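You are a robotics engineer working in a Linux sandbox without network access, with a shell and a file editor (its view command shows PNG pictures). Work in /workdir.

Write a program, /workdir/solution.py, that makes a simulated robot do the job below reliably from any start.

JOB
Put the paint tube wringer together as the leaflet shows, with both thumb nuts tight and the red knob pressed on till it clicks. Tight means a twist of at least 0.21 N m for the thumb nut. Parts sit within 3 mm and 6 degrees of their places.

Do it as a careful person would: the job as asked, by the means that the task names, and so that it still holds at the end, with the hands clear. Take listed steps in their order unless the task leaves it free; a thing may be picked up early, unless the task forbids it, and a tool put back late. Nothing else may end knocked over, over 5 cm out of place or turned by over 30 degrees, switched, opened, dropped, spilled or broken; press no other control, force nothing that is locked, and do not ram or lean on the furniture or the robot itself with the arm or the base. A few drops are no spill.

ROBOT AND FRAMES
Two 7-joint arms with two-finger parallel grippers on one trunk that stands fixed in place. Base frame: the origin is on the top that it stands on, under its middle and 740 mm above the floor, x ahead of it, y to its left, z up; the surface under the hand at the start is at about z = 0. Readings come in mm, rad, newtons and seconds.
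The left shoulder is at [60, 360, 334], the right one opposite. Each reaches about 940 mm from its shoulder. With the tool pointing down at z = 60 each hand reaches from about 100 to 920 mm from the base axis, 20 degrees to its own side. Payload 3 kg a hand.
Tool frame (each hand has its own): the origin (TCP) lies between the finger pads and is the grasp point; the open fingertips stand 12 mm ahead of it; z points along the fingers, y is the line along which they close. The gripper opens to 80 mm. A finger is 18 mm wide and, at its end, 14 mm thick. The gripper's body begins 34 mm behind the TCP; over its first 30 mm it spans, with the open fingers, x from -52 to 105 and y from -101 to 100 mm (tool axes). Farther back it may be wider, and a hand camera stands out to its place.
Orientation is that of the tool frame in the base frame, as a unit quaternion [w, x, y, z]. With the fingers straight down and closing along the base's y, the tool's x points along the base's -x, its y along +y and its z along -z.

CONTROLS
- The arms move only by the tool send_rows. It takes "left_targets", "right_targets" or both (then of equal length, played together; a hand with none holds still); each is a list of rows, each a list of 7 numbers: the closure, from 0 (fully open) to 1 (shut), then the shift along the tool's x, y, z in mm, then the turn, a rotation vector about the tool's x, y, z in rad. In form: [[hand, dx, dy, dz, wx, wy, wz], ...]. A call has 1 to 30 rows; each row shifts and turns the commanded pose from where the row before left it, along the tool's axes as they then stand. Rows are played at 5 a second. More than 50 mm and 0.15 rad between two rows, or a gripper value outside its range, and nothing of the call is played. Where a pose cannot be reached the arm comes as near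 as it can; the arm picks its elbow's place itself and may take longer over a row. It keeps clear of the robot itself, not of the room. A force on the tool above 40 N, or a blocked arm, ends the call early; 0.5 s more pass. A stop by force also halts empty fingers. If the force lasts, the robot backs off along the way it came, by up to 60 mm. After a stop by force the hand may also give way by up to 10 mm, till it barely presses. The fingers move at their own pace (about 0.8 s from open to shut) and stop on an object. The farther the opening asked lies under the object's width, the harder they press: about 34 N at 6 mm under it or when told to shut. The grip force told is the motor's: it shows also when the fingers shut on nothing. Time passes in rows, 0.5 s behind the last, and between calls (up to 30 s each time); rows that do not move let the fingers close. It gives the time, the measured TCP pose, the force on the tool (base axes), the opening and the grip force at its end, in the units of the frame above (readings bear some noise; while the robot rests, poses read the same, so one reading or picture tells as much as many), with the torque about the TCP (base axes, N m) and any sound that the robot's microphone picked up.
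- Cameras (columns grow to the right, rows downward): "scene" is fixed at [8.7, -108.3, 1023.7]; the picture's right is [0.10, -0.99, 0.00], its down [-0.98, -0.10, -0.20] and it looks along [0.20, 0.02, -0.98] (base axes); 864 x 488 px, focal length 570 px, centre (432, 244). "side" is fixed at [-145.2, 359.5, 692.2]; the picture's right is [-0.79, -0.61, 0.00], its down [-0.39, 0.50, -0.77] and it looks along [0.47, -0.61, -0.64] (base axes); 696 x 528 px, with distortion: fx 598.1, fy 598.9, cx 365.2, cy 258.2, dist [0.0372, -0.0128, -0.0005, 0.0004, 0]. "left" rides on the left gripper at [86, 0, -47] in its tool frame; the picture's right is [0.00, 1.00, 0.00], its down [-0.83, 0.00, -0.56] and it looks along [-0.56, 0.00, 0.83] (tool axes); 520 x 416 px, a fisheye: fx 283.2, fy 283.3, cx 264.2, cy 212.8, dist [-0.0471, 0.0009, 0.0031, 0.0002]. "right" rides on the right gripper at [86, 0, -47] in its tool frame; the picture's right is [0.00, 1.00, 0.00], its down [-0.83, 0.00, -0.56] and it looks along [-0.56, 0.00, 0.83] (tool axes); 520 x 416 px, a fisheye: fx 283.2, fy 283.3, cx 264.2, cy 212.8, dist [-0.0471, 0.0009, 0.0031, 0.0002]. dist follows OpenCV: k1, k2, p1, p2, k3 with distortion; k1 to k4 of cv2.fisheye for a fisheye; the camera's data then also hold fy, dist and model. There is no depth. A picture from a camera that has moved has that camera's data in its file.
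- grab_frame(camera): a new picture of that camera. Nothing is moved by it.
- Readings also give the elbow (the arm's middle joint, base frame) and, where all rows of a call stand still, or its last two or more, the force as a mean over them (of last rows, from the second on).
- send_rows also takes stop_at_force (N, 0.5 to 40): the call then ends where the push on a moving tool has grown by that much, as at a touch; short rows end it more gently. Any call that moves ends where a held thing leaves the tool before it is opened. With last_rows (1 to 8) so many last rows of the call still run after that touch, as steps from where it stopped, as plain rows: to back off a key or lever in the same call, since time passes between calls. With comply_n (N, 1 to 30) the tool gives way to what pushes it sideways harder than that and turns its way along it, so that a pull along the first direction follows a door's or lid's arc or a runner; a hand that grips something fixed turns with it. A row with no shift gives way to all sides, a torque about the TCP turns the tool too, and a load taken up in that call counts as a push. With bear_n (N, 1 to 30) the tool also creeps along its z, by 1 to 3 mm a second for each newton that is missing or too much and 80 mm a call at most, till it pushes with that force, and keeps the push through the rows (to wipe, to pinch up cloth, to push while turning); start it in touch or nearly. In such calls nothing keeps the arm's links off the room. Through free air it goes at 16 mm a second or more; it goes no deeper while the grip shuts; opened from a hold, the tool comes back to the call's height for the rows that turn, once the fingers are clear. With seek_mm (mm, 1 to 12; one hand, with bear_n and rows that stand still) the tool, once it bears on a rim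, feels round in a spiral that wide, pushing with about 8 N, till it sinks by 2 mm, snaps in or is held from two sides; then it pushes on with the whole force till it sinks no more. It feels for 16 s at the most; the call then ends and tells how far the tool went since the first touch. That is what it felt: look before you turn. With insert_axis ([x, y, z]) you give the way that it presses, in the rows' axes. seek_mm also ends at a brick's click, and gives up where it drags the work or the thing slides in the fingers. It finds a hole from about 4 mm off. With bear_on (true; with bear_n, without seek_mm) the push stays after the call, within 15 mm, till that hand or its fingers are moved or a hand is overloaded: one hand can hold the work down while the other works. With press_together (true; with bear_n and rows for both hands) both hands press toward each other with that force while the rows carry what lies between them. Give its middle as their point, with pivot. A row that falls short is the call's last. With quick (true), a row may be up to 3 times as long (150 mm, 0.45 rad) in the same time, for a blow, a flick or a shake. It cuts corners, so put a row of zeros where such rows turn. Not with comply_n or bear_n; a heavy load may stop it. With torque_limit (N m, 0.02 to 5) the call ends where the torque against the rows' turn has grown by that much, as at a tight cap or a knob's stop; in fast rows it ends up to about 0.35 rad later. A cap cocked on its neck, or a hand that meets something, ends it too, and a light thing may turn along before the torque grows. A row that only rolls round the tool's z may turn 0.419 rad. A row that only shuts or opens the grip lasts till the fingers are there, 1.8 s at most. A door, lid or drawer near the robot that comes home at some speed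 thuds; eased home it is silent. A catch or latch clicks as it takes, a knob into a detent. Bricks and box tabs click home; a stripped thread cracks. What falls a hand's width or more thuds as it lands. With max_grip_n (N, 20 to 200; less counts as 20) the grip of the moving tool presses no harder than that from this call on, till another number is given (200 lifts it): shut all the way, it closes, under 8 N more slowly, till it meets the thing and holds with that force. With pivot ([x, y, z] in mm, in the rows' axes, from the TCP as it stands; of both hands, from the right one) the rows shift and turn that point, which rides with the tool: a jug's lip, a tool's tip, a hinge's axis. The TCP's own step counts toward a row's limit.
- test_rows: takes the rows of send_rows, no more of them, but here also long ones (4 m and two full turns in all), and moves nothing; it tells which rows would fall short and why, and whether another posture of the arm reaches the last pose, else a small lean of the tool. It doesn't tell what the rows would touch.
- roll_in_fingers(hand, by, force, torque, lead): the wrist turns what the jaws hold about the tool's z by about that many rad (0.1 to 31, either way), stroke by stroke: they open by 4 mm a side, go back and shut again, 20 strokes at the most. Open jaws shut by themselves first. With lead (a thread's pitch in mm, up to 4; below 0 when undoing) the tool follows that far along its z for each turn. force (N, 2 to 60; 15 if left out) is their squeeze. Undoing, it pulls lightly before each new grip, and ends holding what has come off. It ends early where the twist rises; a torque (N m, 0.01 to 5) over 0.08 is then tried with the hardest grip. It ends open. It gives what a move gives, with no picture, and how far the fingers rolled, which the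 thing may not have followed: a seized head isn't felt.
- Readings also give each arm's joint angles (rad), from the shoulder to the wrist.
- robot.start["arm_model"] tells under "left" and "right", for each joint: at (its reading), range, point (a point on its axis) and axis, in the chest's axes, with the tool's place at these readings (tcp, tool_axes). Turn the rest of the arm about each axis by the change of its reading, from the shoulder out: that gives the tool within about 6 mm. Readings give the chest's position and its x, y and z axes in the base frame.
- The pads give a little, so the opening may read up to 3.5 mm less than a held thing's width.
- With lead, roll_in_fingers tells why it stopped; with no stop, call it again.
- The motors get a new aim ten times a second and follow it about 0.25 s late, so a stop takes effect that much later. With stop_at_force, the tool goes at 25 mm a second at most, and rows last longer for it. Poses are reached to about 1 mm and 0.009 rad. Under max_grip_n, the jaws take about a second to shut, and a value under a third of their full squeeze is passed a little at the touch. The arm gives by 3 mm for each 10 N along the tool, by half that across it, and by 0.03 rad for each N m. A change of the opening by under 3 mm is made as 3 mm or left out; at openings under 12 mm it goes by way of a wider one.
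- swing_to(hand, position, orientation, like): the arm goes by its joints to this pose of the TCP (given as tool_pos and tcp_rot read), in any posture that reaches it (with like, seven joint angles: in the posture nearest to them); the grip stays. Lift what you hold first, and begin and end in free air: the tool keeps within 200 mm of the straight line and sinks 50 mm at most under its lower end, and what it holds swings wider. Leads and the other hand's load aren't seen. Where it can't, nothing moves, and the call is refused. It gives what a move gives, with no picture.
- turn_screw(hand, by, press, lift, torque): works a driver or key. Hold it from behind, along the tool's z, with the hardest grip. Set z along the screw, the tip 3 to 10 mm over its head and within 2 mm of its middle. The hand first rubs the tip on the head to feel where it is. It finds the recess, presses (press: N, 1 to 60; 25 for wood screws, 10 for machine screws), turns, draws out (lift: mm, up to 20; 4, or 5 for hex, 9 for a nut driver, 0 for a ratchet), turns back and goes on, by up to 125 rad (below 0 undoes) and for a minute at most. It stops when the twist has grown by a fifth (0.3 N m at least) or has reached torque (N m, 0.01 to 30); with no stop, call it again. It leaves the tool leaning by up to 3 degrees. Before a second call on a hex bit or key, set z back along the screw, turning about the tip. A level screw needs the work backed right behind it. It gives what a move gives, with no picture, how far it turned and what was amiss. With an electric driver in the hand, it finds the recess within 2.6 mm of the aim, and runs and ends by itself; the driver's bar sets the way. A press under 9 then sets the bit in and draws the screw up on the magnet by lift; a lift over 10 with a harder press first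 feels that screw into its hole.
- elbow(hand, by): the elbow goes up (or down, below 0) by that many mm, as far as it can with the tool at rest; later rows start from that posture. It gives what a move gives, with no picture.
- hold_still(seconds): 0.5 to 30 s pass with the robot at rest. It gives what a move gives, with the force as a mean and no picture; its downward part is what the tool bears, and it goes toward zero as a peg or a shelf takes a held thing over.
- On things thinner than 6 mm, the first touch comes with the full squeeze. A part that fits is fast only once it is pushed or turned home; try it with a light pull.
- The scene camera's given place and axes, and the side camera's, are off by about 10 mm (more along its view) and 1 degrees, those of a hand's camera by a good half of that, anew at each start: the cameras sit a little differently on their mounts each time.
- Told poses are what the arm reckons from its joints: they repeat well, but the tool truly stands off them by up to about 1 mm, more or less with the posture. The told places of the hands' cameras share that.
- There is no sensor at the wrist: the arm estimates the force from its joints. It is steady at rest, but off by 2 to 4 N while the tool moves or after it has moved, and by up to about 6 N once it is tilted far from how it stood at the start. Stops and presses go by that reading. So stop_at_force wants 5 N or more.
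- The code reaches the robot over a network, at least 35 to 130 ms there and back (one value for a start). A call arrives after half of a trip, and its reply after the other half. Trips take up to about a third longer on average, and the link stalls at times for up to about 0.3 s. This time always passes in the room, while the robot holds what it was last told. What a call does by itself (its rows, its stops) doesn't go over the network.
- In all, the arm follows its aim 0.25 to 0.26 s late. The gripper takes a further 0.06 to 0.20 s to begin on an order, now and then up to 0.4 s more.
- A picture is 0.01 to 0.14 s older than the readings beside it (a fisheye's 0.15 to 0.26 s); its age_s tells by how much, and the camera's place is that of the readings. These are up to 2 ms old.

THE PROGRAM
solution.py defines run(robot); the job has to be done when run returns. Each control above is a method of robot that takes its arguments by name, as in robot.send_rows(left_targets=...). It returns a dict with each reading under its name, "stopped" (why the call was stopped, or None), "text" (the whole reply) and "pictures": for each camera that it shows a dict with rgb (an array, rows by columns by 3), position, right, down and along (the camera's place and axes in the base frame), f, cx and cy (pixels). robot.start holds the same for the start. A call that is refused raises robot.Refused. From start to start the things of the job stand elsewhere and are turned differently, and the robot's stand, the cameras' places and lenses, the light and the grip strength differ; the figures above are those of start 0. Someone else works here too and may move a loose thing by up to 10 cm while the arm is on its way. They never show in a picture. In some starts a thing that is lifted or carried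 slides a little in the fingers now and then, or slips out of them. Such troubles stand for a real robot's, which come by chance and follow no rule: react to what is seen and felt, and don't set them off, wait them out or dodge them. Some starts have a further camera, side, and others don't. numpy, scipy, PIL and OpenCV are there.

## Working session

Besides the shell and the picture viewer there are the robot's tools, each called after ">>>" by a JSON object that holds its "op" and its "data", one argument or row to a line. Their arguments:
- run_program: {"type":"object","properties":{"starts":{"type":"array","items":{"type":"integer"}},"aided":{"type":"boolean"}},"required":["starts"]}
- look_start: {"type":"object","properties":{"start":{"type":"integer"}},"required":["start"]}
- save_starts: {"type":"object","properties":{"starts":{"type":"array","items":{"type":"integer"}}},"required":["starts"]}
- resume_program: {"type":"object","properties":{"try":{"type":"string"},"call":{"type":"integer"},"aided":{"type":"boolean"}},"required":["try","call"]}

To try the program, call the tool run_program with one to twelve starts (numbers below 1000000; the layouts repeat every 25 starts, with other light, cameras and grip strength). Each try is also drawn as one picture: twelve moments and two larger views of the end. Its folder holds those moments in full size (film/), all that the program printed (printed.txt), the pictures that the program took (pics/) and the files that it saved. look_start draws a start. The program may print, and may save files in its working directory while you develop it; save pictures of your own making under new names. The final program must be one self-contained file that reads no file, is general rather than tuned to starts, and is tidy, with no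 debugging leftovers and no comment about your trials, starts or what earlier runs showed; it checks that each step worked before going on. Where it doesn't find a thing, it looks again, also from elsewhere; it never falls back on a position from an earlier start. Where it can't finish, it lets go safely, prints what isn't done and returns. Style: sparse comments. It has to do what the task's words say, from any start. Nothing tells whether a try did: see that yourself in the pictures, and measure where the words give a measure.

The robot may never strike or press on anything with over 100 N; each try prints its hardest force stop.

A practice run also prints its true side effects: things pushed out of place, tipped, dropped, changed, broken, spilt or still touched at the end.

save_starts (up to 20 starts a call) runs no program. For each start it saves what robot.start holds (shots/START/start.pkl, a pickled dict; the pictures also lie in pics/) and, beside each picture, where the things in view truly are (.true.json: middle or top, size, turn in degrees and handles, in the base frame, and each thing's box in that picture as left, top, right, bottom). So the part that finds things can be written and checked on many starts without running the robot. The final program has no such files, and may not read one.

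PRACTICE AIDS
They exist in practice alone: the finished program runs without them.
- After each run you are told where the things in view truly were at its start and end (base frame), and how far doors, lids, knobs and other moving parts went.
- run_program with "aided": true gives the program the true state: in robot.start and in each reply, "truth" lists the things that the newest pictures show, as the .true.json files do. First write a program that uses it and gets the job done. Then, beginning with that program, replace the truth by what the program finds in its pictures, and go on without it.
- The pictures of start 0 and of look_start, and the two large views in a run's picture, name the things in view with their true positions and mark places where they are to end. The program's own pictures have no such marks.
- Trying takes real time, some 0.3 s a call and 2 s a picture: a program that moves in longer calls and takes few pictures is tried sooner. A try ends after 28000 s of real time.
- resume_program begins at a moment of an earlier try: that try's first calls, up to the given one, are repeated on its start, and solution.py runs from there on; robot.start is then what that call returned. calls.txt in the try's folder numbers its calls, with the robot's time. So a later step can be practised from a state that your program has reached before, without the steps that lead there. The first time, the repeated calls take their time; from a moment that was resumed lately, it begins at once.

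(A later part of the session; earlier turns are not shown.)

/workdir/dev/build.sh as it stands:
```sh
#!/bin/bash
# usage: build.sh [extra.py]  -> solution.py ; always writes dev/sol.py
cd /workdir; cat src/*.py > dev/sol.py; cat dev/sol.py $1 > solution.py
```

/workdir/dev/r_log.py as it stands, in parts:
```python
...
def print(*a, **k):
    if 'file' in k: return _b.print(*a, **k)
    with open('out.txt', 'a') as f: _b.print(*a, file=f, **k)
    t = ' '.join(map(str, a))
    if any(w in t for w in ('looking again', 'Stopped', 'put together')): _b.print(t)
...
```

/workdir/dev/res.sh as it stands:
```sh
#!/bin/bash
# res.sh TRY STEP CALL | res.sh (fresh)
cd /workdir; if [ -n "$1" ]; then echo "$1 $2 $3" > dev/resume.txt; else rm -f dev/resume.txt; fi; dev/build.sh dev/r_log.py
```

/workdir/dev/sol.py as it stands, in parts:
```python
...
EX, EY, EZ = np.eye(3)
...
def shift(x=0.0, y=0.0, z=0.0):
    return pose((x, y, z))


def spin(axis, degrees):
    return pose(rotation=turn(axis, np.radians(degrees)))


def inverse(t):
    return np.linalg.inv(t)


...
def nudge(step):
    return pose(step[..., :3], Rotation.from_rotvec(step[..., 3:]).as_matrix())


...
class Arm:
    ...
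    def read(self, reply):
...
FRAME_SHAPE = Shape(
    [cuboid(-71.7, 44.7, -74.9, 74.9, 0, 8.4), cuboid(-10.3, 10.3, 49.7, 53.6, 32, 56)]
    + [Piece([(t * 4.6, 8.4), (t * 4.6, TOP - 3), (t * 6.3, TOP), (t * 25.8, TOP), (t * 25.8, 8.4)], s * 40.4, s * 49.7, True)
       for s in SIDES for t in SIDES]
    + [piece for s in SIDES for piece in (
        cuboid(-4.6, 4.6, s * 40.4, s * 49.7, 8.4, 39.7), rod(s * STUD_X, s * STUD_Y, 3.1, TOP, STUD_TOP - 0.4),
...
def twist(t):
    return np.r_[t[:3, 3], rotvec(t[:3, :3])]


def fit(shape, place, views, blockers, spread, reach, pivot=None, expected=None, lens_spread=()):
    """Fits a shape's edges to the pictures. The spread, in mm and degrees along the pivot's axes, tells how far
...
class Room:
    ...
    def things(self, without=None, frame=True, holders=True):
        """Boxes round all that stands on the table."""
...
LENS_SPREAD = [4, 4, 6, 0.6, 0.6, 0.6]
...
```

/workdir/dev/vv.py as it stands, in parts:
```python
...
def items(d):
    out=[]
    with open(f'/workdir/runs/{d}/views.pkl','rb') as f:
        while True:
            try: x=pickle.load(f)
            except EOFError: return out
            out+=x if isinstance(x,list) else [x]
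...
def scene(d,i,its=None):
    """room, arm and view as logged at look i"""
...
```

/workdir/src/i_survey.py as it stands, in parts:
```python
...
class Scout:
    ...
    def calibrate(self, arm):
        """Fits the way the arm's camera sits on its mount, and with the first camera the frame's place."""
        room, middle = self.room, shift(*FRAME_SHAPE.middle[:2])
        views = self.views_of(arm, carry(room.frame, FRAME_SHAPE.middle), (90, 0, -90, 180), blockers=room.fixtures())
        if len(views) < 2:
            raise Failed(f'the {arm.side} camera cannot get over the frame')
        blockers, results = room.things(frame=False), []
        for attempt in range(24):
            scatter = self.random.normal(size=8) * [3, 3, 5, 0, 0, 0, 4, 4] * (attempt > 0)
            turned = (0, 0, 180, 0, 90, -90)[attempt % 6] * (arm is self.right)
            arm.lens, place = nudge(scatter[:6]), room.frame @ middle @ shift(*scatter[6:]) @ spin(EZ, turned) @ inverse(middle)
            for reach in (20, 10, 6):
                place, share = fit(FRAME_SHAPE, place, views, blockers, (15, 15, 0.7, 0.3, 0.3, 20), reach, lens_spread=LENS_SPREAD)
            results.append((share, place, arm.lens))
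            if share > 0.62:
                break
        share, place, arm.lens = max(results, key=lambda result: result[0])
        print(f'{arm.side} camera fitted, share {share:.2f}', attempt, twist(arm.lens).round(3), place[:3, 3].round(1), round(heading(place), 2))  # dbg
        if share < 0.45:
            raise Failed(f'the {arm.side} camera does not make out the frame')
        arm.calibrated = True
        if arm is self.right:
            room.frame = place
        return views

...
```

View /workdir/out/a.png

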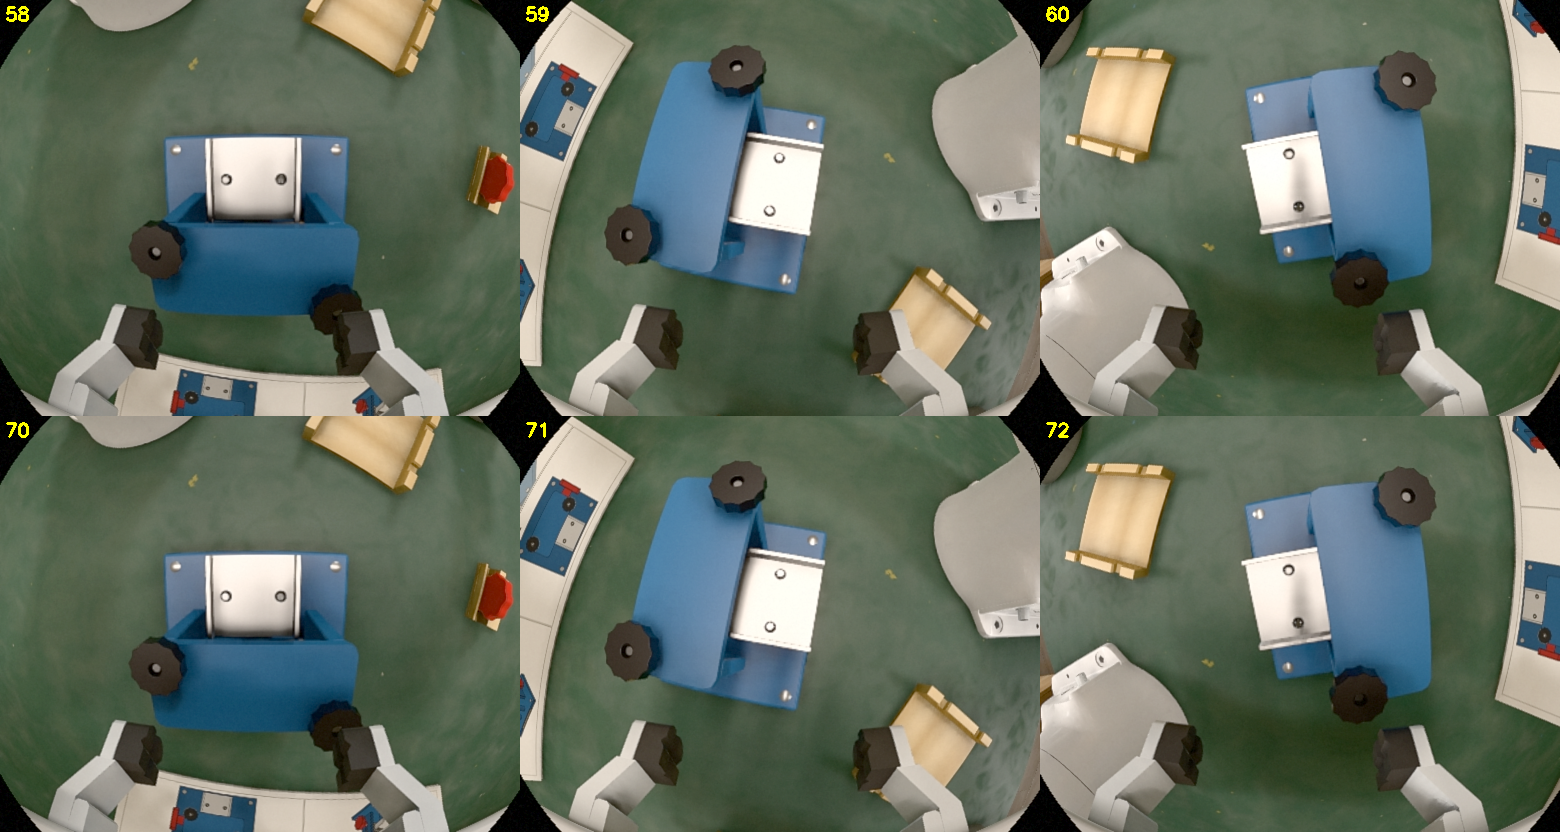

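```bash
cd /workdir; for r in runs/034_start*; do echo $r $(grep "camera fitted" $r/out.txt | sed 's/#[0-9]* //g'); echo "    down z:" $(grep "down:" $r/out.txt | sed 's/.*\[//' | awk '{print $3}');  echo "    seated z:" $(grep -E "seated: 0.[1-9]" $r/out.txt | sed 's/.*\[//;s/\]//' | awk '{print $3}'); done; cat dev/vv.py
```

```text
runs/034_start15 right camera fitted, share 0.77 0 [ 3.085 0.715 -7.537 -0.002 0.003 0.002] [ 310.4 -349.9 -0.2] 0.01
    down z: -0.14 0.54 0.68 0.87 0.65 0.93 -0.07 0.16 0.57 0.33 0.78 -0.04
    seated z: 2.8 -0.7 1.4 1.1 0.1 0.5 0.1
runs/034_start17 right camera fitted, share 0.73 0 [-0.787 4.871 -5.837 0.004 0.009 0.003] [ 310.2 -350.3 -0.1] 0.22
    down z: 1.28 1.04 0.92 1.15 1.02 0.37 0.38 1.18 0.36 0.64 0.45 -0.14 0.73
    seated z: 0.5 -0.1 1.8 1. 0.8 1.1 -0.2
runs/034_start19 right camera fitted, share 0.73 0 [-3.033 2.334 -2.09 0.002 0.012 0. ] [ 310.6 -349.4 -0.6] 0.15
    down z: 1. 1.21 0.69 1.47 0.2 0.71 0.45 0.77 1.27 0.74 0.51
    seated z: 5.3 0. 2.3 -0.2 0.1 0.3 0.3
runs/034_start20 right camera fitted, share 0.76 0 [ 5.594 1.546 4.597 -0.012 0.006 -0.003] [ 310.2 -250.2 3. ] -0.08
    down z: 3.36 3.02 3.47 2.21 2.12 2.64 0.05 0.83 3.27 2.82 2.16
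    seated z: 0.5 1.5 -0.5 1.1 0. 3.1 3. 2.4
runs/034_start21 right camera fitted, share 0.75 0 [-5.351 2.247 11.208 0.006 0.004 0.007] [ 260.1 -399.6 0.1] -0.04
    down z: 1.19 0.83 0.16 1.02 0.92 0.81 0.46 0.66 0.96 0.66 0.7 0.45 0.36
    seated z: -0.1 1. 1.3 1.1 0.4 -0.1
runs/034_start22 right camera fitted, share 0.74 0 [-6.295 6.764 6.233 0. -0. 0.004] [ 310.6 -149.7 -0.1] -0.37
    down z: 1.17 0.84 0.67 1.21 1.13 1.3 0.51 1.02 0.39 0.5 -0.03 0.69
    seated z: 0.4 0.7 -1.1 1.1 0.6 1.2
runs/034_start23 right camera fitted, share 0.74 0 [ 2.96 3.614 -0.024 0.006 -0.007 -0.002] [ 310.3 -350. 0.4] -0.02
    down z: 0.85 0.96 1.59 1.31 0.77 1.41 1.07 1.06 1.29 0.26
    seated z: -1.3 0.8 0.4 -0.3 0.2 0.1
runs/034_start24 right camera fitted, share 0.77 0 [-3.744 4.259 -0.029 -0.009 0.008 0.003] [ 310.5 -349.4 -0.4] 0.2
    down z: 0.86 0.8 0.42 0.95 0.76 0.72 0.33 0.37 0.76 0.35 0.3
    seated z: -1. 1. 0.9 1. 0.4 0.5
runs/034_start4 right camera fitted, share 0.74 0 [ 0.079 -0.47 10.083 0.008 0.012 -0.01 ] [ 309.5 -350.1 0.4] 0.18
    down z: 1.27 1.31 1.16 0.72 1.58 0.82 0.57 0.81 1.17 0.72 0.23
    seated z: -1.8 0.8 0.3 -0. 0.5 0.1
runs/034_start8 right camera fitted, share 0.68 0 [ 1.849 -0.345 0.8 0.005 0. 0.004] [ 310.2 -249.9 0.6] 0.07
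    down z: 1.13 1.8 1.36 1.25 1.48 1.7 0.8 1.09 1.35 0.98 0.86 0.85 1.25 0.96
    seated z: 2.6 -0. 1. -0.7 -0.3 0.8 0.6
from lay import *
import cam
def items(d):
    out=[]
    with open(f'/workdir/runs/{d}/views.pkl','rb') as f:
        while True:
            try: x=pickle.load(f)
            except EOFError: return out
            out+=x if isinstance(x,list) else [x]
def load(d,s=None):
    s=int(d.split('start')[1])%25; room=layout(s); out=[]
    for item in items(d):
        pic,r=item[:2]; A,B=room.arms[::1 if len(item)<4 or item[3]=='right' else -1]; A.read(r); B.read(r); out.append(View(pic,A,B))
    return room,out
KINDS={k.name:k for k in KN.values()}
def scene(d,i,its=None):
    """room, arm and view as logged at look i"""
    pic,r,truth,side,st=(its or items(d))[i]; room=layout(int(d.split('start')[1])%25)
    A,B=room.arms[::1 if side=='right' else -1]; A.read(r); B.read(r); A.lens=st['lens']
    for k in ('frame','leaflet','cradle','chock','span'): setattr(room,k,st[k])
    room.parts=[]
    for n,p,m in st['parts']: room.parts.append(Part(KINDS[n],p)); room.parts[-1].mounted=m
    A.held=None if st['held'] is None else room.parts[st['held']]; A.in_hand=st['in_hand']
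    room.truth=[from_truth(t) for t in (truth or []) if t['name'] in KN]
    return room,A,View(pic,A,B)
def overlay(v,things,size=600,box=None,gam=.6,blockers=Boxes()):
    pts=[]
    for shape,place in things:
        idx=shape.facing(carry(inverse(place),v.camera[:3,3])); P=carry(place,shape.points[idx]); pts.append(v.project(P[v.sees(P,blockers)]))
    uv=np.concatenate(pts) if pts else np.zeros((0,2))
    if box is None: lo=np.maximum(pts[0].min(0)-20,0).astype(int); hi=np.minimum(pts[0].max(0)+20,[520,416]).astype(int)
    else: lo,hi=np.array(box[:2]),np.array(box[2:])
    k=size/(hi-lo).max(); im=cv2.resize((255*(v.rgb/255.)**gam).astype(np.uint8)[lo[1]:hi[1],lo[0]:hi[0]],None,fx=k,fy=k,interpolation=cv2.INTER_CUBIC)
    for a in uv: cv2.circle(im,tuple(np.round(((a-lo+.5)*k-.5)*16).astype(int)),14,(255,0,255),-1,cv2.LINE_AA,4)
    return im
```

```bash
cd /workdir/dev; ./build.sh r_log.py 2>/dev/null; cd /workdir; dev/res.sh; cd dev; cat > c6.py <<'E'
from vv import *
import sys,glob
np.set_printoptions(suppress=True,linewidth=200)
for d in sys.argv[1:]:
    its=items(d)
    idx=[i for i in range(6,14) if its[i][4]['frame'] is not None and np.allclose(its[i][4]['lens'],np.eye(4))][:4]
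    if len(idx)<2: print(d,'?'); continue
    room,A,v=scene(d,idx[0],its); views=[]
    for i in idx:
        r,a,v=scene(d,i,its); v.arm=A; views.append(v)
    bl=room.things(frame=False); out=[]
    for anchor in (0,1):
        A.lens=np.eye(4); place=guess=room.frame
        for reach in (20,10,6):
            place,share=fit(FRAME_SHAPE,place,views,bl,(15,15,.7,.3,.3,20),reach,expected=guess if anchor else None,lens_spread=LENS_SPREAD)
        out.append(f'{share:.2f} {place[:3,3].round(1)} tilt {np.degrees(place[2,:2]).round(2)} lens {twist(A.lens)[:3].round(1)}')
    print(d,len(idx),' | '.join(out))
E
time python3 c6.py $(ls ../runs | grep -E "^03[24]")
```

```text
032_start14 4 0.76 [ 310.2 -249.2   -0.4] tilt [0.03 0.2 ] lens [  5.5   1.9 -10. ] | 0.76 [ 310.2 -249.3   -0.4] tilt [0.03 0.17] lens [  5.5   2.  -10. ]
032_start16 4 0.74 [ 309.7 -350.     0.1] tilt [-0.15 -0.16] lens [-2.   0.9 -1.5] | 0.74 [ 309.7 -350.     0. ] tilt [-0.12 -0.11] lens [-2.   0.8 -1.4]
032_start2 4 0.68 [ 310.3 -249.2   -0.6] tilt [0.03 0.1 ] lens [-3.3 -2.9  1.9] | 0.68 [ 310.3 -249.2   -0.3] tilt [0.04 0.09] lens [-3.3 -2.8  1.6]
032_start21 4 0.75 [ 260.  -399.5    0.1] tilt [0.01 0.16] lens [-5.3  2.1 11.3] | 0.74 [ 260.  -399.5    0. ] tilt [0.01 0.14] lens [-5.3  2.  11.3]
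032_start3 4 0.73 [ 309.8 -249.7   -0.2] tilt [-0.04  0.02] lens [2.3 2.7 6.9] | 0.73 [ 309.8 -249.7   -0.1] tilt [-0.03  0.01] lens [2.4 2.7 6.8]
032_start4 4 0.75 [ 309.5 -350.2    0.4] tilt [-0.18 -0.15] lens [ 0.3 -1.1 10.1] | 0.75 [ 309.5 -350.2    0.3] tilt [-0.16 -0.12] lens [ 0.3 -1.1 10.2]
032_start5 4 0.75 [ 309.8 -250.3    0.4] tilt [-0.07 -0.17] lens [-0.1  3.2  3.4] | 0.75 [ 309.8 -250.3    0.2] tilt [-0.07 -0.15] lens [-0.1  3.   3.6]
032_start8 4 0.67 [ 310.1 -249.9    0.5] tilt [ 0.04 -0.05] lens [ 1.9 -0.3  0.8] | 0.67 [ 310.1 -249.9    0.2] tilt [ 0.04 -0.04] lens [ 1.8 -0.5  1. ]
034_start15 4 0.77 [ 310.4 -349.9   -0.2] tilt [-0.03 -0.08] lens [ 3.1  0.7 -7.5] | 0.76 [ 310.5 -349.9   -0.1] tilt [-0.02 -0.07] lens [ 3.1  0.7 -7.6]
034_start17 4 0.73 [ 310.2 -350.3   -0.1] tilt [-0.04 -0.14] lens [-0.8  4.9 -5.8] | 0.74 [ 310.2 -350.3   -0.1] tilt [-0.04 -0.11] lens [-0.8  4.9 -5.9]
034_start19 4 0.73 [ 310.6 -349.4   -0.6] tilt [0.08 0.14] lens [-3.   2.3 -2.1] | 0.73 [ 310.6 -349.4   -0.4] tilt [0.07 0.11] lens [-3.   2.4 -2.3]
034_start20 4 0.76 [ 310.2 -250.2    3. ] tilt [-0.13 -0.23] lens [5.6 1.5 4.6] | 0.75 [ 309.8 -250.5    0.3] tilt [-0.14 -0.15] lens [5.5 0.3 6.8]
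034_start21 4 0.75 [ 260.1 -399.6    0.1] tilt [-0.1   0.03] lens [-5.4  2.2 11.2] | 0.76 [ 260.1 -399.6    0. ] tilt [-0.1   0.03] lens [-5.4  2.2 11.3]
034_start22 4 0.74 [ 310.6 -149.7   -0.1] tilt [ 0.05 -0.  ] lens [-6.3  6.8  6.2] | 0.74 [ 310.6 -149.7   -0. ] tilt [ 0.05 -0.  ] lens [-6.3  6.8  6.2]
034_start23 4 0.74 [ 310.3 -350.     0.4] tilt [-0.06 -0.09] lens [ 3.   3.6 -0. ] | 0.74 [ 310.3 -350.     0.3] tilt [-0.06 -0.08] lens [3.  3.6 0.1]
034_start24 4 0.77 [ 310.5 -349.4   -0.4] tilt [0.06 0.1 ] lens [-3.7  4.3 -0. ] | 0.77 [ 310.5 -349.4   -0.1] tilt [0.06 0.09] lens [-3.8  4.3 -0.3]
034_start4 4 0.74 [ 309.5 -350.1    0.4] tilt [-0.21 -0.07] lens [ 0.1 -0.5 10.1] | 0.74 [ 309.5 -350.1    0.2] tilt [-0.19 -0.06] lens [ 0.1 -0.5 10.2]
034_start8 4 0.68 [ 310.2 -249.9    0.6] tilt [-0.01 -0.1 ] lens [ 1.8 -0.3  0.8] | 0.68 [ 310.2 -250.     0.3] tilt [-0.01 -0.08] lens [ 1.8 -0.5  1.1]
real	0m51.307s
user	1m39.582s
sys	0m0.649s
```

```bash
cd /workdir; python3 - <<'E'
p='src/i_survey.py'; s=open(p).read()
old=s[s.index("            arm.lens, place = nudge(scatter[:6])"):s.index("            results.append((share, place, arm.lens))")]
new="""            arm.lens = nudge(scatter[:6])
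            place = guess = room.frame @ middle @ shift(*scatter[6:]) @ spin(EZ, turned) @ inverse(middle)
            for reach in (20, 10, 6):
                place, share = fit(FRAME_SHAPE, place, views, blockers, (15, 15, 0.7, 0.3, 0.3, 20), reach,
                                   expected=guess, lens_spread=LENS_SPREAD)
"""
s=s.replace(old,new); open(p,'w').write(s)
E
for x in "15 met" "19 between" "21 slip" "24 may"; do set -- $x; echo "== $1"; grep -n -B6 -A8 "$2" runs/034_start$1/out.txt | cut -c1-220; done; grep -n -B4 -A2 -E "seated: 0.[1-9].* (2.8|5.3|2.3|2.6)\]" runs/034_start{15,19,8}/out.txt | cut -c1-200
```

```text
== 15
82-  roll: {'by': 31, 'lead': 1.0, 'torque': 0.25} 116.8 15.708 None
83-  roll: {'by': 31, 'lead': 1.0, 'torque': 0.25} 117.4 1.868 the twist at the wrist rose to the torque asked for
84-  roll: {'by': 1.2, 'force': 60, 'torque': 0.42} 114.5 1.204 None
85-  roll: {'by': 1.2, 'force': 60, 'torque': 0.33} 114.5 0.017 the twist at the wrist rose to the torque asked for
86-[step 7 call 419 cpu 72] #54 tube guide right direct 9.4 at 975.6
87-  above: 0.91 [-0.16  1.03  0.08 -0.    0.    0.  ]
88:the right hand met something on its way; looking again
89-[recover call 427] #55 #56 #57   gone: tube guide 0.03
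90-tube guide [(0.86, 300.0, -582.0)]
91-#58 tube guide right direct 9.5 at 1020.7
92-  above: 0.92 [-0.12  0.03  0.07 -0.    0.   -0.  ]
93-#59   down: 0.89 [0.04 0.11 0.33 0.   0.   0.  ]
94-#60   in hand: 0.88/0.89 [ 0.2 -0.4 -0.2] [ 0.1 -0.1  0. ]  frame: 0.00 [0. 0. 0.]
95-#61   frame: 0.89 [ 0.3 -0.2  0.4]
96-  in: True [0.6 0.4 0.8] [-0.1 -0.4  1. ]
== 19
34-#26   in hand: 0.93/0.94 [ 1.9 -0.1  1.6] [-0.6  3.  -0.1]  frame: 0.73 [-0.  -0.8  0.4]
35-  in: False [0.1 0.4 0.2] [ 0.2 -3.5  0.3]
36-#27   seated: 0.90 1 [-0.1 -0.5 -0.2] 0.4
37-[step 3 call 182 cpu 51] #28 brass block right direct 7.5 at 296.1
38-  above: 0.91 [ 0.54  0.79  0.04  0.   -0.    0.02]
39-#29   down: 0.40 [-0.74 -0.69  1.47 -0.   -0.    0.01]
40:the brass block is not between the fingers; looking again
41-[recover call 193] #30 #31 #32   gone: brass block 0.0
42-brass block [(0.85, 74.0, -173.0)]
43-#33 brass block right direct 12.1 at 355.9
44-  above: 0.93 [ 0.02  0.44  0.03 -0.   -0.    0.02]
45-#34   down: 0.74 [ 0.06 -0.06  0.2  -0.    0.01 -0.02]
46-#35   in hand: 0.96/0.94 [ 0.1 -0.   0.1] [-0.3  0.5  0.3]  frame: 0.70 [-0.5 -0.2  0.3]
47-#36   in hand: 0.95/0.94 [ 0.6 -0.1 -0.2] [-0.1  2.2  0.3]  frame: 0.71 [-0.5  0.2  0.5]
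48-  in: False [ 0.4 -0.3  0.4] [ 1.1 -4.  -0.7]
== 21
94-  roll: {'by': 31, 'lead': 1.0, 'torque': 0.25} 116.4 2.356 the twist at the wrist rose to the torque asked for
95-  roll: {'by': 1.2, 'force': 60, 'torque': 0.42} 114.5 0.209 the twist at the wrist rose to the torque asked for
96-[step 7 call 509 cpu 162] #73 tube guide right direct 16.0 at 1155.0
97-  above: 0.90 [-0.1   0.11  0.13  0.    0.    0.  ]
98-#74   down: 0.85 [ 0.26  0.1   0.66  0.    0.   -0.01]
99-  [no way] True   [no way] True   [no way] True   the right arm was stopped: stopped (right hand): the held thing left the tool; the commanded pose is now the measured one
100:the tube guide slipped out of the fingers; looking again
101-[recover call 528] #75 #76 #77 tube guide [(0.87, 322.0, -617.0), (0.72, 321.0, -617.0), (0.46, 413.0, -605.0)]
102-#78 #79 #80   examined [0.81, 0.31, 0.35, 0.68]
103-#81 tube guide right shift 12.7 at 1277.1
104-  above: 0.91 [ 0.03  0.19  0.06 -0.   -0.    0.  ]
105-#82   down: 0.88 [ 0.23 -0.47  0.7  -0.   -0.   -0.  ]
106-#83   in hand: 0.91/0.91 [-0.2  0.1  0.1] [ 0.1  0.2 -0.3]  put down [ 1.2 -0.6  0.3] [ 300. -596.    0.]
107-#84   lies: 0.86 [ 0.14  0.08  0.15 -0.   -0.    0.  ]
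108-#85 tube guide right direct 15.7 at 1312.3
== 24
37-#24   seated: 0.92 1 [-0.4  0.2  0.9] 0.8
38-[step 3 call 165 cpu 56] #25 brass block right shift 14.9 at 285.2
39-  above: 0.69 [ 0.44  0.8   0.03 -0.   -0.   -0.01]
40-#26   down: 0.87 [-0.42  0.41  0.95 -0.   -0.    0.  ]
41-#27   in hand: 0.98/0.98 [0.5 0.4 0.1] [-0.1  0.2  0.1]  put down [-0.6 -0.2  0.1] [ 425. -567.    0.]
42-#28   lies: 0.63 [-1.46  0.24  0.09 -0.   -0.    0.01]
43:the brass block may not lie as it was put down; looking again
44-[recover call 197] #29 #30 #31 brass block [(0.78, 423.0, -567.0), (0.71, 424.0, -567.0), (0.71, 348.0, -212.0)]
45-#32 #33 #34   examined [0.77, 0.59, 0.56, 0.55]
46-#35 brass block right direct 4.8 at 387.7
47-  above: 0.87 [-0.05 -0.01  0.03  0.   -0.   -0.01]
48-#36   down: 0.93 [-0.41  0.03  0.76 -0.   -0.01 -0.  ]
49-#37   in hand: 0.97/0.97 [-0.3  0.1 -0.1] [ 0.4 -0.3 -0.1]  frame: 0.69 [-0.4 -0.2  1.1]
50-#38   in hand: 0.97/0.97 [-0.5  0.1 -0.2] [ 0.5 -0.9 -0.3]  frame: 0.71 [-0.3 -0.1  1.1]
51-  in: False [ 0.3 -0.2  0.4] [ 0.1 -0.4 -0.9]
runs/034_start15/out.txt-18-#11   down: 0.65 [ 0.71  0.97 -0.14  0.01 -0.    0.  ]
runs/034_start15/out.txt-19-#12   in hand: 0.88/0.89 [ 0.5 -0.3 -0.8] [0.  0.9 0. ]  frame: 0.73 [-0.2 -0.   0.7]
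runs/034_start15/out.txt-20-#13   in hand: 0.83/0.82 [ 0.8 -0.4 -0.8] [-0.   0.9 -0.1]  frame: 0.70 [-0.1  0.1  0.8]
runs/034_start15/out.txt-21-  in: False [-0.1 -0.2 -0.6] [ 0.5 -1.3 -1.5]
runs/034_start15/out.txt:22:#14   seated: 0.73 1 [-0.3  1.5  2.8] 8.0
runs/034_start15/out.txt-23-#15 #16 #17   seated: 0.79 4 [-0.1 -0.  -0.7] 0.1
runs/034_start15/out.txt-24-[step 1 call 114 cpu 47] #18 short roller right direct 5.3 at 194.6
--
runs/034_start19/out.txt-17-#11   down: 0.74 [-0.09  0.16  1.    0.   -0.    0.  ]
runs/034_start19/out.txt-18-#12   in hand: 0.82/0.91 [ 0.1 -0.1  0.4] [-0.  -3.9 -0.2]  frame: 0.73 [-0.5  0.3  0.5]
runs/034_start19/out.txt-19-#13   in hand: 0.91/0.91 [-0.   0.   0.4] [-0.  -3.8 -0.2]  frame: 0.73 [-0.9  0.6  0.7]
runs/034_start19/out.txt-20-  in: False [0.1 0.6 0.4] [ 0.1  0.4 -1.4]
runs/034_start19/out.txt:21:#14   seated: 0.69 1 [-0.7  1.7  5.3] 8.7
runs/034_start19/out.txt-22-#15 #16 #17   seated: 0.76 4 [-0.   0.3  0. ] 0.2
runs/034_start19/out.txt-23-[step 1 call 110 cpu 47] #18 short roller right direct 4.0 at 201.9
--
runs/034_start19/out.txt-25-#19   down: 0.73 [-0.23  0.58  1.21 -0.01 -0.    0.  ]
runs/034_start19/out.txt-26-#20   in hand: 0.85/0.86 [ 0.1  0.  -0.2] [-0.   0.5 -0.3]  frame: 0.74 [-1.   0.3  0.6]
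runs/034_start19/out.txt-27-#21   in hand: 0.90/0.90 [ 0.3 -0.   0.1] [-0.   0.8 -0.3]  frame: 0.75 [-0.8  0.3  0.9]
runs/034_start19/out.txt-28-  in: False [ 0.1 -0.2 -0.4] [0.5 0.1 9.6]
runs/034_start19/out.txt:29:#22   seated: 0.81 1 [-1.4  0.1  2.3] 3.6
runs/034_start19/out.txt-30-[step 2 call 146 cpu 49] #23 brass block right direct 6.9 at 253.5
runs/034_start19/out.txt-31-  above: 0.89 [-0.52  0.8   0.03  0.   -0.    0.  ]
--
runs/034_start8/out.txt-19-#11   down: 0.74 [ 0.25 -0.05  1.13 -0.01  0.    0.  ]
runs/034_start8/out.txt-20-R #12   in hand: 0.87/0.87 [-0.4  0.  -0.4] [-0.   0.2 -0. ]  frame: 0.74 [ 0.2 -0.2  0.4]
runs/034_start8/out.txt-21-#13   in hand: 0.86/0.85 [-0.3  0.1 -0.3] [-0.   0.5 -0.1]  frame: 0.69 [-0.2  0.   0.7]
runs/034_start8/out.txt-22-  in: False [-0.5  0.4  0.8] [ 1.4 -2.9 -0.5]
runs/034_start8/out.txt:23:#14   seated: 0.77 1 [0.4 1.4 2.6] 7.2
runs/034_start8/out.txt-24-#15 #16 #17   seated: 0.79 4 [ 0.5  0.3 -0. ] 0.2
runs/034_start8/out.txt-25-[step 1 call 105 cpu 72] #18 short roller right direct 5.1 at 181.3
```

```bash
cd /workdir; echo "{0:[(0,0,-10)],1:[(0,0,-10)],2:[(0,0,-10)],3:[(-50,0,0)],4:[(0,0,-10)],5:[(-17,-45,-10)],6:[(0,0,-12)],7:[(0,0,0)],8:[(0,0,0)]}" > dev/sabotage.txt; dev/res.sh
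```

```text
(no output)
```

>>> {"op": "run_program", "data": {
  "starts": [3,5,8],
  "aided": true
}}

```text
start 3: the program ran to its end; ended at 2993 s after 1311 calls; force stops 0; side effects: none; picture: runs/035_start3/film.png
truly, at the start (base frame, mm): long axle roller middle [265.0, -81.0, 24.0], turned 13.0 degrees; short axle roller middle [208.0, -84.0, 24.0], turned 13.0 degrees; brass pressure block middle [126.0, -226.0, 9.0], turned 28.0 degrees; brass pressure block middle [191.0, -490.0, 9.0], turned -132.0 degrees; bridge plate middle [334.0, -407.0, 4.0], turned -100.0 degrees; tube guide middle [398.0, -283.0, 8.0], turned 71.0 degrees; thumb nut middle [454.0, -533.0, 8.0], turned -48.0 degrees; thumb nut middle [362.0, -671.0, 8.0], turned -37.0 degrees; red hand knob middle [374.0, -51.0, 29.0], turned 96.0 degrees; wringer leaflet middle [572.0, -220.0, 133.0], turned -82.0 degrees; wheel chock middle [373.0, -38.0, 12.0], turned -84.0 degrees
truly, at the end (base frame, mm): long axle roller middle [310.0, -259.0, 44.0], turned 0.0 degrees; short axle roller middle [310.0, -250.0, 68.0], turned 0.0 degrees; brass pressure block middle [310.0, -295.0, 81.0], turned -89.0 degrees; brass pressure block middle [310.0, -205.0, 81.0], turned -90.0 degrees; bridge plate middle [309.0, -250.0, 95.0], turned -90.0 degrees; tube guide middle [241.0, -250.0, 36.0], turned -89.0 degrees; thumb nut middle [327.0, -205.0, 106.0], turned -96.0 degrees; thumb nut middle [293.0, -295.0, 106.0], turned -142.0 degrees; red hand knob middle [374.0, -51.0, 29.0], turned 96.0 degrees; pink mold half middle [306.0, 508.0, 13.0], turned -87.0 degrees; mold board middle [310.0, 680.0, 45.0], turned -90.0 degrees; blue mold half middle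 [216.0, 508.0, 10.0], turned -87.0 degrees; pressure plate middle [399.0, 455.0, 5.0], turned -92.0 degrees; wooden wedge middle [255.0, 428.0, 8.0], turned -87.0 degrees
the long roller slipped out of the fingers; looking again
the short roller slipped out of the fingers; looking again
the brass block slipped out of the fingers; looking again
the brass block slipped out of the fingers; looking again
the brass block slipped out of the fingers; looking again
the bridge plate slipped out of the fingers; looking again
the thumb nut slipped out of the fingers; looking again
the thumb nut slipped out of the fingers; looking again
the tube guide slipped out of the fingers; looking again
no tube guide is in sight; looking again
no tube guide is in sight; looking again
no tube guide is in sight; looking again
Stopped, since the tube guide was not found. Not done: tube guide, red knob

start 5: the program ran to its end; ended at 2588 s after 1752 calls; force stops 8, the hardest at 40 N; side effects: none; picture: runs/035_start5/film.png
truly, at the start (base frame, mm): long axle roller middle [167.0, -148.0, 24.0], turned 1.0 degrees; short axle roller middle [111.0, -139.0, 24.0], turned 1.0 degrees; brass pressure block middle [289.0, -156.0, 9.0], turned 51.0 degrees; brass pressure block middle [305.0, -661.0, 9.0], turned 64.0 degrees; bridge plate middle [249.0, -398.0, 4.0], turned -66.0 degrees; tube guide middle [213.0, -538.0, 8.0], turned 113.0 degrees; thumb nut middle [358.0, -339.0, 8.0], turned 123.0 degrees; thumb nut middle [330.0, -539.0, 8.0], turned 169.0 degrees; red hand knob middle [341.0, -25.0, 29.0], turned 63.0 degrees; wheel chock middle [346.0, -13.0, 12.0], turned -117.0 degrees; wringer leaflet middle [557.0, -312.0, 133.0], turned -94.0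 degrees
truly, at the end (base frame, mm): long axle roller middle [311.0, -259.0, 44.0], turned 0.0 degrees; short axle roller middle [310.0, -250.0, 68.0], turned 0.0 degrees; brass pressure block middle [310.0, -295.0, 81.0], turned -90.0 degrees; brass pressure block middle [310.0, -205.0, 81.0], turned 90.0 degrees; bridge plate middle [310.0, -250.0, 95.0], turned -90.0 degrees; tube guide middle [213.0, -538.0, 8.0], turned 113.0 degrees; thumb nut middle [327.0, -205.0, 106.0], turned 43.0 degrees; thumb nut middle [293.0, -295.0, 112.0], turned -59.0 degrees; red hand knob middle [341.0, -25.0, 29.0], turned 63.0 degrees; pink mold half middle [306.0, 508.0, 13.0], turned -87.0 degrees; mold board middle [310.0, 680.0, 45.0], turned -90.0 degrees; blue mold half middle [216.0, 508.0, 10.0], turned -87.0 degrees; pressure plate middle [399.0, 455.0, 5.0], turned -92.0 degrees; wooden wedge middle [255.0, 428.0, 8.0], turned -87.0 degrees
the long roller slipped out of the fingers; looking again
the short roller slipped out of the fingers; looking again
the brass block slipped out of the fingers; looking again
the brass block slipped out of the fingers; looking again
the brass block slipped out of the fingers; looking again
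the bridge plate slipped out of the fingers; looking again
the thumb nut slipped out of the fingers; looking again
the thumb nut slipped out of the fingers; looking again
the thumb nut slipped out of the fingers; looking again
the thumb nut slipped out of the fingers; looking again
the thumb nut slipped out of the fingers; looking again
the thumb nut slipped out of the fingers; looking again
the thumb nut slipped out of the fingers; looking again
the thumb nut slipped out of the fingers; looking again
the thumb nut slipped out of the fingers; looking again
the thumb nut slipped out of the fingers; looking again
the thumb nut slipped out of the fingers; looking again
the thumb nut slipped out of the fingers; looking again
the thumb nut slipped out of the fingers; looking again
the thumb nut slipped out of the fingers; looking again
the left arm was stopped: stopped (left hand): the held thing left the tool; the commanded pose is now the measured one; looking again
the thumb nut slipped out of the fingers; looking again
the thumb nut slipped out of the fingers; looking again
the thumb nut slipped out of the fingers; looking again
the thumb nut slipped out of the fingers; looking again
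the thumb nut slipped out of the fingers; looking again
Stopped, since the thumb nut could not be mounted. Not done: thumb nut, tube guide, red knob

start 8: the program ran to its end; ended at 2926 s after 1406 calls; force stops 1, the hardest at 40 N; side effects: none; picture: runs/035_start8/film.png
truly, at the start (base frame, mm): long axle roller middle [241.0, -11.0, 24.0], turned 30.0 degrees; short axle roller middle [188.0, -32.0, 24.0], turned 30.0 degrees; brass pressure block middle [247.0, -372.0, 9.0], turned -83.0 degrees; brass pressure block middle [247.0, -157.0, 9.0], turned -2.0 degrees; bridge plate middle [210.0, -471.0, 4.0], turned -96.0 degrees; tube guide middle [401.0, -280.0, 8.0], turned 178.0 degrees; thumb nut middle [142.0, -223.0, 8.0], turned -171.0 degrees; thumb nut middle [199.0, -648.0, 8.0], turned 152.0 degrees; red hand knob middle [362.0, -133.0, 29.0], turned 100.0 degrees; wringer leaflet middle [588.0, -313.0, 133.0], turned -87.0 degrees; wheel chock middle [360.0, -120.0, 12.0], turned -80.0 degrees; roller cradle middle [212.0, -17.0, 14.0], turned -60.0 degrees
truly, at the end (base frame, mm): long axle roller middle [310.0, -260.0, 44.0], turned 0.0 degrees; short axle roller middle [310.0, -249.0, 68.0], turned 0.0 degrees; brass pressure block middle [310.0, -295.0, 81.0], turned -90.0 degrees; brass pressure block middle [310.0, -205.0, 81.0], turned -90.0 degrees; bridge plate middle [311.0, -250.0, 95.0], turned -90.0 degrees; tube guide middle [370.0, -414.0, 26.0], turned 30.0 degrees; thumb nut middle [293.0, -295.0, 106.0], turned -143.0 degrees; thumb nut middle [327.0, -205.0, 106.0], turned -121.0 degrees; red hand knob middle [362.0, -133.0, 29.0], turned 100.0 degrees; pink mold half middle [306.0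, 508.0, 13.0], turned -87.0 degrees; mold board middle [310.0, 680.0, 45.0], turned -90.0 degrees; blue mold half middle [216.0, 508.0, 10.0], turned -87.0 degrees; pressure plate middle [399.0, 455.0, 5.0], turned -92.0 degrees; wooden wedge middle [255.0, 428.0, 8.0], turned -87.0 degrees
the long roller slipped out of the fingers; looking again
the short roller slipped out of the fingers; looking again
the brass block slipped out of the fingers; looking again
the brass block is not where it was; looking again
the brass block slipped out of the fingers; looking again
the bridge plate slipped out of the fingers; looking again
the thumb nut slipped out of the fingers; looking again
the thumb nut slipped out of the fingers; looking again
the tube guide slipped out of the fingers; looking again
the tube guide may not lie as it was put down; looking again
the tube guide may not lie as it was put down; looking again
no tube guide is in sight; looking again
no tube guide is in sight; looking again
no tube guide is in sight; looking again
Stopped, since the tube guide was not found. Not done: tube guide, red knob
```

```bash
cd /workdir; rm dev/sabotage.txt; grep -A40 "step 7" runs/035_start3/out.txt | cut -c1-250; echo; grep -A50 "step 7" runs/035_start8/out.txt | cut -c1-250; echo;  grep -A32 "step 6" runs/035_start5/out.txt | cut -c1-250
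```

```text
[step 7 call 751 cpu 195] #117 tube guide right direct 6.0 at 1542.3
  above: 0.89 [ 0.19  0.43  0.08  0.   -0.    0.  ]
#118   down: 0.88 [-0.37 -0.23  0.6   0.   -0.   -0.  ]
R R [dropped on purpose] #119   the tube guide slipped out of the fingers
the tube guide slipped out of the fingers; looking again
[recover call 782] #120   seated: 0.52 1 [-0.1 -1.   7.3] 0.9
#121 #122 #123   seated: 0.18 4 [ 0.6  0.2 -3.2] 1.6
#124 #125 #126   gone: red knob 0.74
red knob [(0.74, 374.0, -51.0), (0.74, 374.0, -51.0), (0.62, 376.0, -50.0)]
tube guide [(0.44, 7.0, -289.0), (0.42, 79.0, -284.0), (0.42, 19.0, -279.0)]
#127 #128 #129 #130 #131 #132 tube guide [(0.55, 249.0, -250.0), (0.55, 249.0, -250.0), (0.45, 243.0, -247.0)]
#133 #134 #135   examined [0.0, 0.32, 0.37, 0.17, 0.17, 0.26, 0.31, 0.1, 0.26, 0.39, 0.29, 0.31]
#136 #137 #138 #139 #140 #141 tube guide [(0.63, 249.0, -250.0), (0.55, 249.0, -250.0), (0.48, 516.0, -398.0)]
no tube guide is in sight; looking again
[recover call 876] #142   seated: 0.00 1 [2.1 0.7 2.6] 6.6
#143 #144 #145   seated: 0.00 4 [ 0.8  0.3 -1.8] 1.8
#146 #147 #148   gone: red knob 0.84
red knob [(0.84, 374.0, -51.0)]
tube guide [(0.61, 248.0, -249.0), (0.61, 248.0, -249.0), (0.59, 37.0, -297.0)]
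#149 #150 #151   examined [0.17, 0.25, 0.33, 0.19, 0.2, 0.24, 0.3, 0.2, 0.3, 0.46, 0.27, 0.35]
#152 #153 #154 #155 #156 #157 tube guide [(0.67, 248.0, -249.0), (0.67, 248.0, -249.0), (0.61, 248.0, -249.0)]
#158 #159 #160   examined [0.0, 0.0, 0.0, 0.0, 0.0, 0.0, 0.0, 0.0, 0.17, 0.24, 0.29, 0.15]
#161 #162 #163   examined [0.0, 0.0, 0.0, 0.0]
#164 #165 #166   examined [0.0, 0.03, 0.04, 0.0]
  [no way] False   [no way] False #167 #168 #169 #170 #171 #172 tube guide [(0.67, 248.0, -249.0), (0.67, 248.0, -249.0), (0.61, 248.0, -249.0)]
#173 #174   [no way] True   [no way] True #175   examined [0.0, 0.18, 0.19, 0.0]
no tube guide is in sight; looking again
[recover call 1021] #176   seated: 0.00 0 [0. 0. 0.] 0.0
#177 #178 #179   seated: 0.13 3 [-0.3 -0.2 23.8] 1.8
#180 #181 #182 tube guide [(0.61, 38.0, -297.0), (0.61, 51.0, -272.0), (0.57, 247.0, -248.0)]
#183 #184 #185   examined [0.14, 0.26, 0.31, 0.16, 0.11, 0.25, 0.31, 0.2, 0.34, 0.46, 0.13, 0.35]
#186 #187 #188 #189 #190 #191 tube guide [(0.65, 248.0, -250.0), (0.65, 248.0, -250.0), (0.57, 247.0, -248.0)]
#192 #193 #194   examined [0.0, 0.0, 0.46, 0.0]
#195 #196 #197   examined [0.1, 0.1, 0.08, 0.09]
#198 #199 #200   examined [0.0, 0.03, 0.0, 0.0]
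#201 #202 #203 #204 #205 #206 tube guide [(0.65, 248.0, -250.0), (0.65, 248.0, -250.0), (0.58, 515.0, -397.0)]
#207 #208 #209   examined [0.0, 0.0, 0.0, 0.0, 0.0, 0.0, 0.0, 0.0, 0.18, 0.23, 0.31, 0.17]
#210 #211 #212   examined [0.0, 0.0, 0.0, 0.0, 0.0, 0.0, 0.0, 0.0, 0.0, 0.29, 0.26, 0.0]
no tube guide is in sight; looking again
[recover call 1172] #213   seated: 0.00 0 [0. 0. 0.] 0.0
#214 #215 #216   seated: 0.18 3 [ 0.6  0.6 -3. ] 0.9

[step 7 call 824 cpu 233] #123 tube guide right shift 15.1 at 1608.8
  above: 0.67 [ 0.01  2.34  0.1   0.   -0.    0.01]
#124   down: 0.73 [ 0.16 -1.44 -0.88 -0.    0.    0.  ]
#125   in hand: 0.94/0.93 [ 0.2 -0.5 -0.2] [-0.3 -1.   0.5]  put down [-0.  -0.1 -0.5] [ 375. -421.    0.]
#126   lies: 0.77 [-0.33 -0.98  0.27  0.    0.    0.  ]
#127 tube guide right direct 5.3 at 1656.9
  above: 0.93 [ 0.41  0.05  0.07 -0.    0.    0.  ]
#128   down: 0.80 [ 0.21 -0.25  0.19 -0.    0.   -0.  ]
[dropped on purpose] #129   the tube guide slipped out of the fingers
the tube guide slipped out of the fingers; looking again
[recover call 887] #130   seated: 0.00 0 [0. 0. 0.] 0.0
#131 #132 #133   seated: 0.00 3 [0.3 0.4 3.1] 3.7
#134 #135 #136 tube guide [(0.75, 198.0, -243.0), (0.54, 197.0, -243.0), (0.46, 212.0, -244.0)]
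#137 #138 #139   examined [0.51, 0.3, 0.38, 0.77]
#140 tube guide right shift 49.3 at 1825.8
  above: 0.82 [ 0.7   0.19 -0.11  0.   -0.   -0.  ]
#141   down: 0.68 [ 0.32  0.06 -0.59  0.   -0.01  0.  ]
R #142   in hand: 0.90/0.90 [-0.6 -0.7  0. ] [-0.4  0.1 -0.2]  put down [-0.3  0.1  0.6] [ 375. -421.   16.]
#143   lies: 0.81 [-1.1   0.03 -0.2  -0.   -0.   -0.  ]
the tube guide may not lie as it was put down; looking again
[recover call 971] #144 #145 #146 tube guide [(0.85, 374.0, -422.0), (0.61, 374.0, -422.0), (0.51, 85.0, -414.0)]
#147 #148 #149   examined [0.52, 0.29, 0.36, 0.78]
#150 tube guide right shift 34.9 at 1972.5
  above: 0.68 [-0.91  0.51 -0.11  0.    0.   -0.  ]
#151   down: 0.93 [-0.17 -0.05 -0.44 -0.   -0.01 -0.  ]
#152   in hand: 0.99/0.99 [-1.4 -0.2 -0.2] [ 0.4 -1.2  0.2]  put down [-0.1 -0.9  0.7] [ 375. -421.   26.]
#153   lies: 0.69 [-0.05  0.48  0.16 -0.    0.    0.  ]
the tube guide may not lie as it was put down; looking again
[recover call 1031] #154 #155 #156 tube guide [(0.59, 30.0, -447.0), (0.37, 496.0, -131.0), (0.35, 490.0, -210.0)]
  [no way] True   [no way] True #157 #158   [no way] True #159   examined [0.03, 0.08, 0.05, 0.03]
#160 #161 #162   examined [0.0, 0.11, 0.12, 0.0]
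#163 #164 #165 #166 #167 #168 tube guide [(0.52, 483.0, -152.0), (0.49, 483.0, -147.0), (0.46, 494.0, -341.0)]
#169 #170 #171 #172 #173 #174 tube guide [(0.45, 491.0, -297.0), (0.44, 484.0, -172.0), (0.44, 491.0, -297.0)]
no tube guide is in sight; looking again
[recover call 1140] #175 #176 #177 tube guide [(0.55, 45.0, -30.0), (0.51, 43.0, -76.0), (0.44, 71.0, -428.0)]
#178 #179 #180   examined [0.1, 0.26, 0.22, 0.14]
#181 #182 #183 #184 #185 #186 tube guide [(0.39, 484.0, -214.0), (0.39, 42.0, -7.0), (0.38, 516.0, -426.0)]
#187 #188 #189 #190 #191 #192 tube guide [(0.46, 17.0, -273.0), (0.45, -6.0, -277.0), (0.44, 31.0, -269.0)]
#193 #194 #195   examined [0.0, 0.13, 0.34, 0.21, 0.13, 0.3, 0.35, 0.0, 0.0, 0.28, 0.25, 0.0]
no tube guide is in sight; looking again
[recover call 1240] #196 #197 #198 tube guide [(0.38, 42.0, -25.0), (0.38, 517.0, -426.0), (0.32, 521.0, -486.0)]
#199 #200 #201   examined [0.0, 0.11, 0.1, 0.14]
#202 #203 #204 #205 #206 #207 tube guide [(0.38, 517.0, -426.0), (0.37, 483.0, -152.0), (0.34, 499.0, -133.0)]
#208 #209 #210 #211 #212 #213 tube guide [(0.4, 479.0, -141.0), (0.39, 484.0, -224.0), (0.38, 517.0, -426.0)]
no tube guide is in sight; looking again
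[recover call 1332] #214 #215 #216 tube guide [(0.61, 29.0, -447.0), (0.53, 45.0, -34.0), (0.36, 512.0, -348.0)]
#217 #218 #219 #220 #221 #222 tube guide [(0.43, -18.0, -285.0), (0.43, -18.0, -285.0), (0.41, 502.0, -437.0)]
#223 #224 #225 #226 #227 #228 tube guide [(0.42, -21.0, -285.0), (0.42, -21.0, -285.0), (0.39, 517.0, -425.0)]
Stopped, since the tube guide was not found. Not done: tube guide, red knob

[step 6 call 604 cpu 214] #95 #96 #97 #98 left camera fitted, share 0.69 0 [ 1.038  4.785 -2.965 -0.    -0.001 -0.002] [ 309.9 -249.9    0.1] 0.61
#99 thumb nut left direct 9.5 at 1184.8
  above: 0.81 [ 2.5   3.41 -0.04 -0.    0.   -0.  ]
#100 thumb nut left direct 9.6 at 1203.5
  above: 0.79 [ 0.15  0.29 -0.05 -0.    0.   -0.  ]
#101   down: 0.63 [ 0.49 -0.24  0.02  0.    0.01 -0.  ]
[dropped on purpose] #102   the thumb nut slipped out of the fingers
the thumb nut slipped out of the fingers; looking again
[recover call 659] #103   seated: 0.00 0 [0. 0. 0.] 0.0
#104 #105 #106   seated: 0.86 3 [ 0.3 -0.1  5.9] 0.7
#107 #108 #109 #110 thumb nut left direct 6.5 at 1286.5
  above: 0.81 [ 0.08  0.13 -0.09 -0.    0.   -0.  ]
#111   down: 0.75 [ 1.64 -0.08 -0.72 -0.    0.   -0.  ]
  the left arm was stopped: stopped (left hand): the held thing left the tool; the commanded pose is now the measured one
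the thumb nut slipped out of the fingers; looking again
[recover call 720] #112   seated: 0.00 0 [0. 0. 0.] 0.0
#113 #114 #115   seated: 0.88 3 [-0.1 -0.   5.7] 0.2
#116 #117 #118 #119 thumb nut left direct 6.5 at 1366.3
  above: 0.79 [ 0.41  0.26 -0.09 -0.    0.    0.  ]
#120   down: 0.70 [ 1.26  0.06 -0.93 -0.    0.   -0.  ]
the thumb nut slipped out of the fingers; looking again
[recover call 780] #121   seated: 0.00 0 [0. 0. 0.] 0.0
#122 #123 #124   seated: 0.88 3 [0.4 0.  5.3] 0.7
#125 #126 #127 #128 thumb nut left direct 6.6 at 1440.7
  above: 0.79 [ 0.22  0.25 -0.08 -0.   -0.   -0.  ]
#129   down: 0.71 [ 1.42  0.11 -0.58 -0.    0.01 -0.  ]
  the left arm was stopped: stopped (left hand): the held thing left the tool; the commanded pose is now the measured one
the thumb nut slipped out of the fingers; looking again
[recover call 841] #130   seated: 0.00 0 [0. 0. 0.] 0.0
#131 #132 #133   seated: 0.86 3 [0.2 0.1 5.5] 0.6
#134 #135 #136 #137 thumb nut left direct 6.6 at 1512.9
  above: 0.80 [ 0.13  0.3  -0.06 -0.    0.   -0.  ]
#138   down: 0.72 [ 1.26 -0.05 -0.74 -0.    0.   -0.  ]
```

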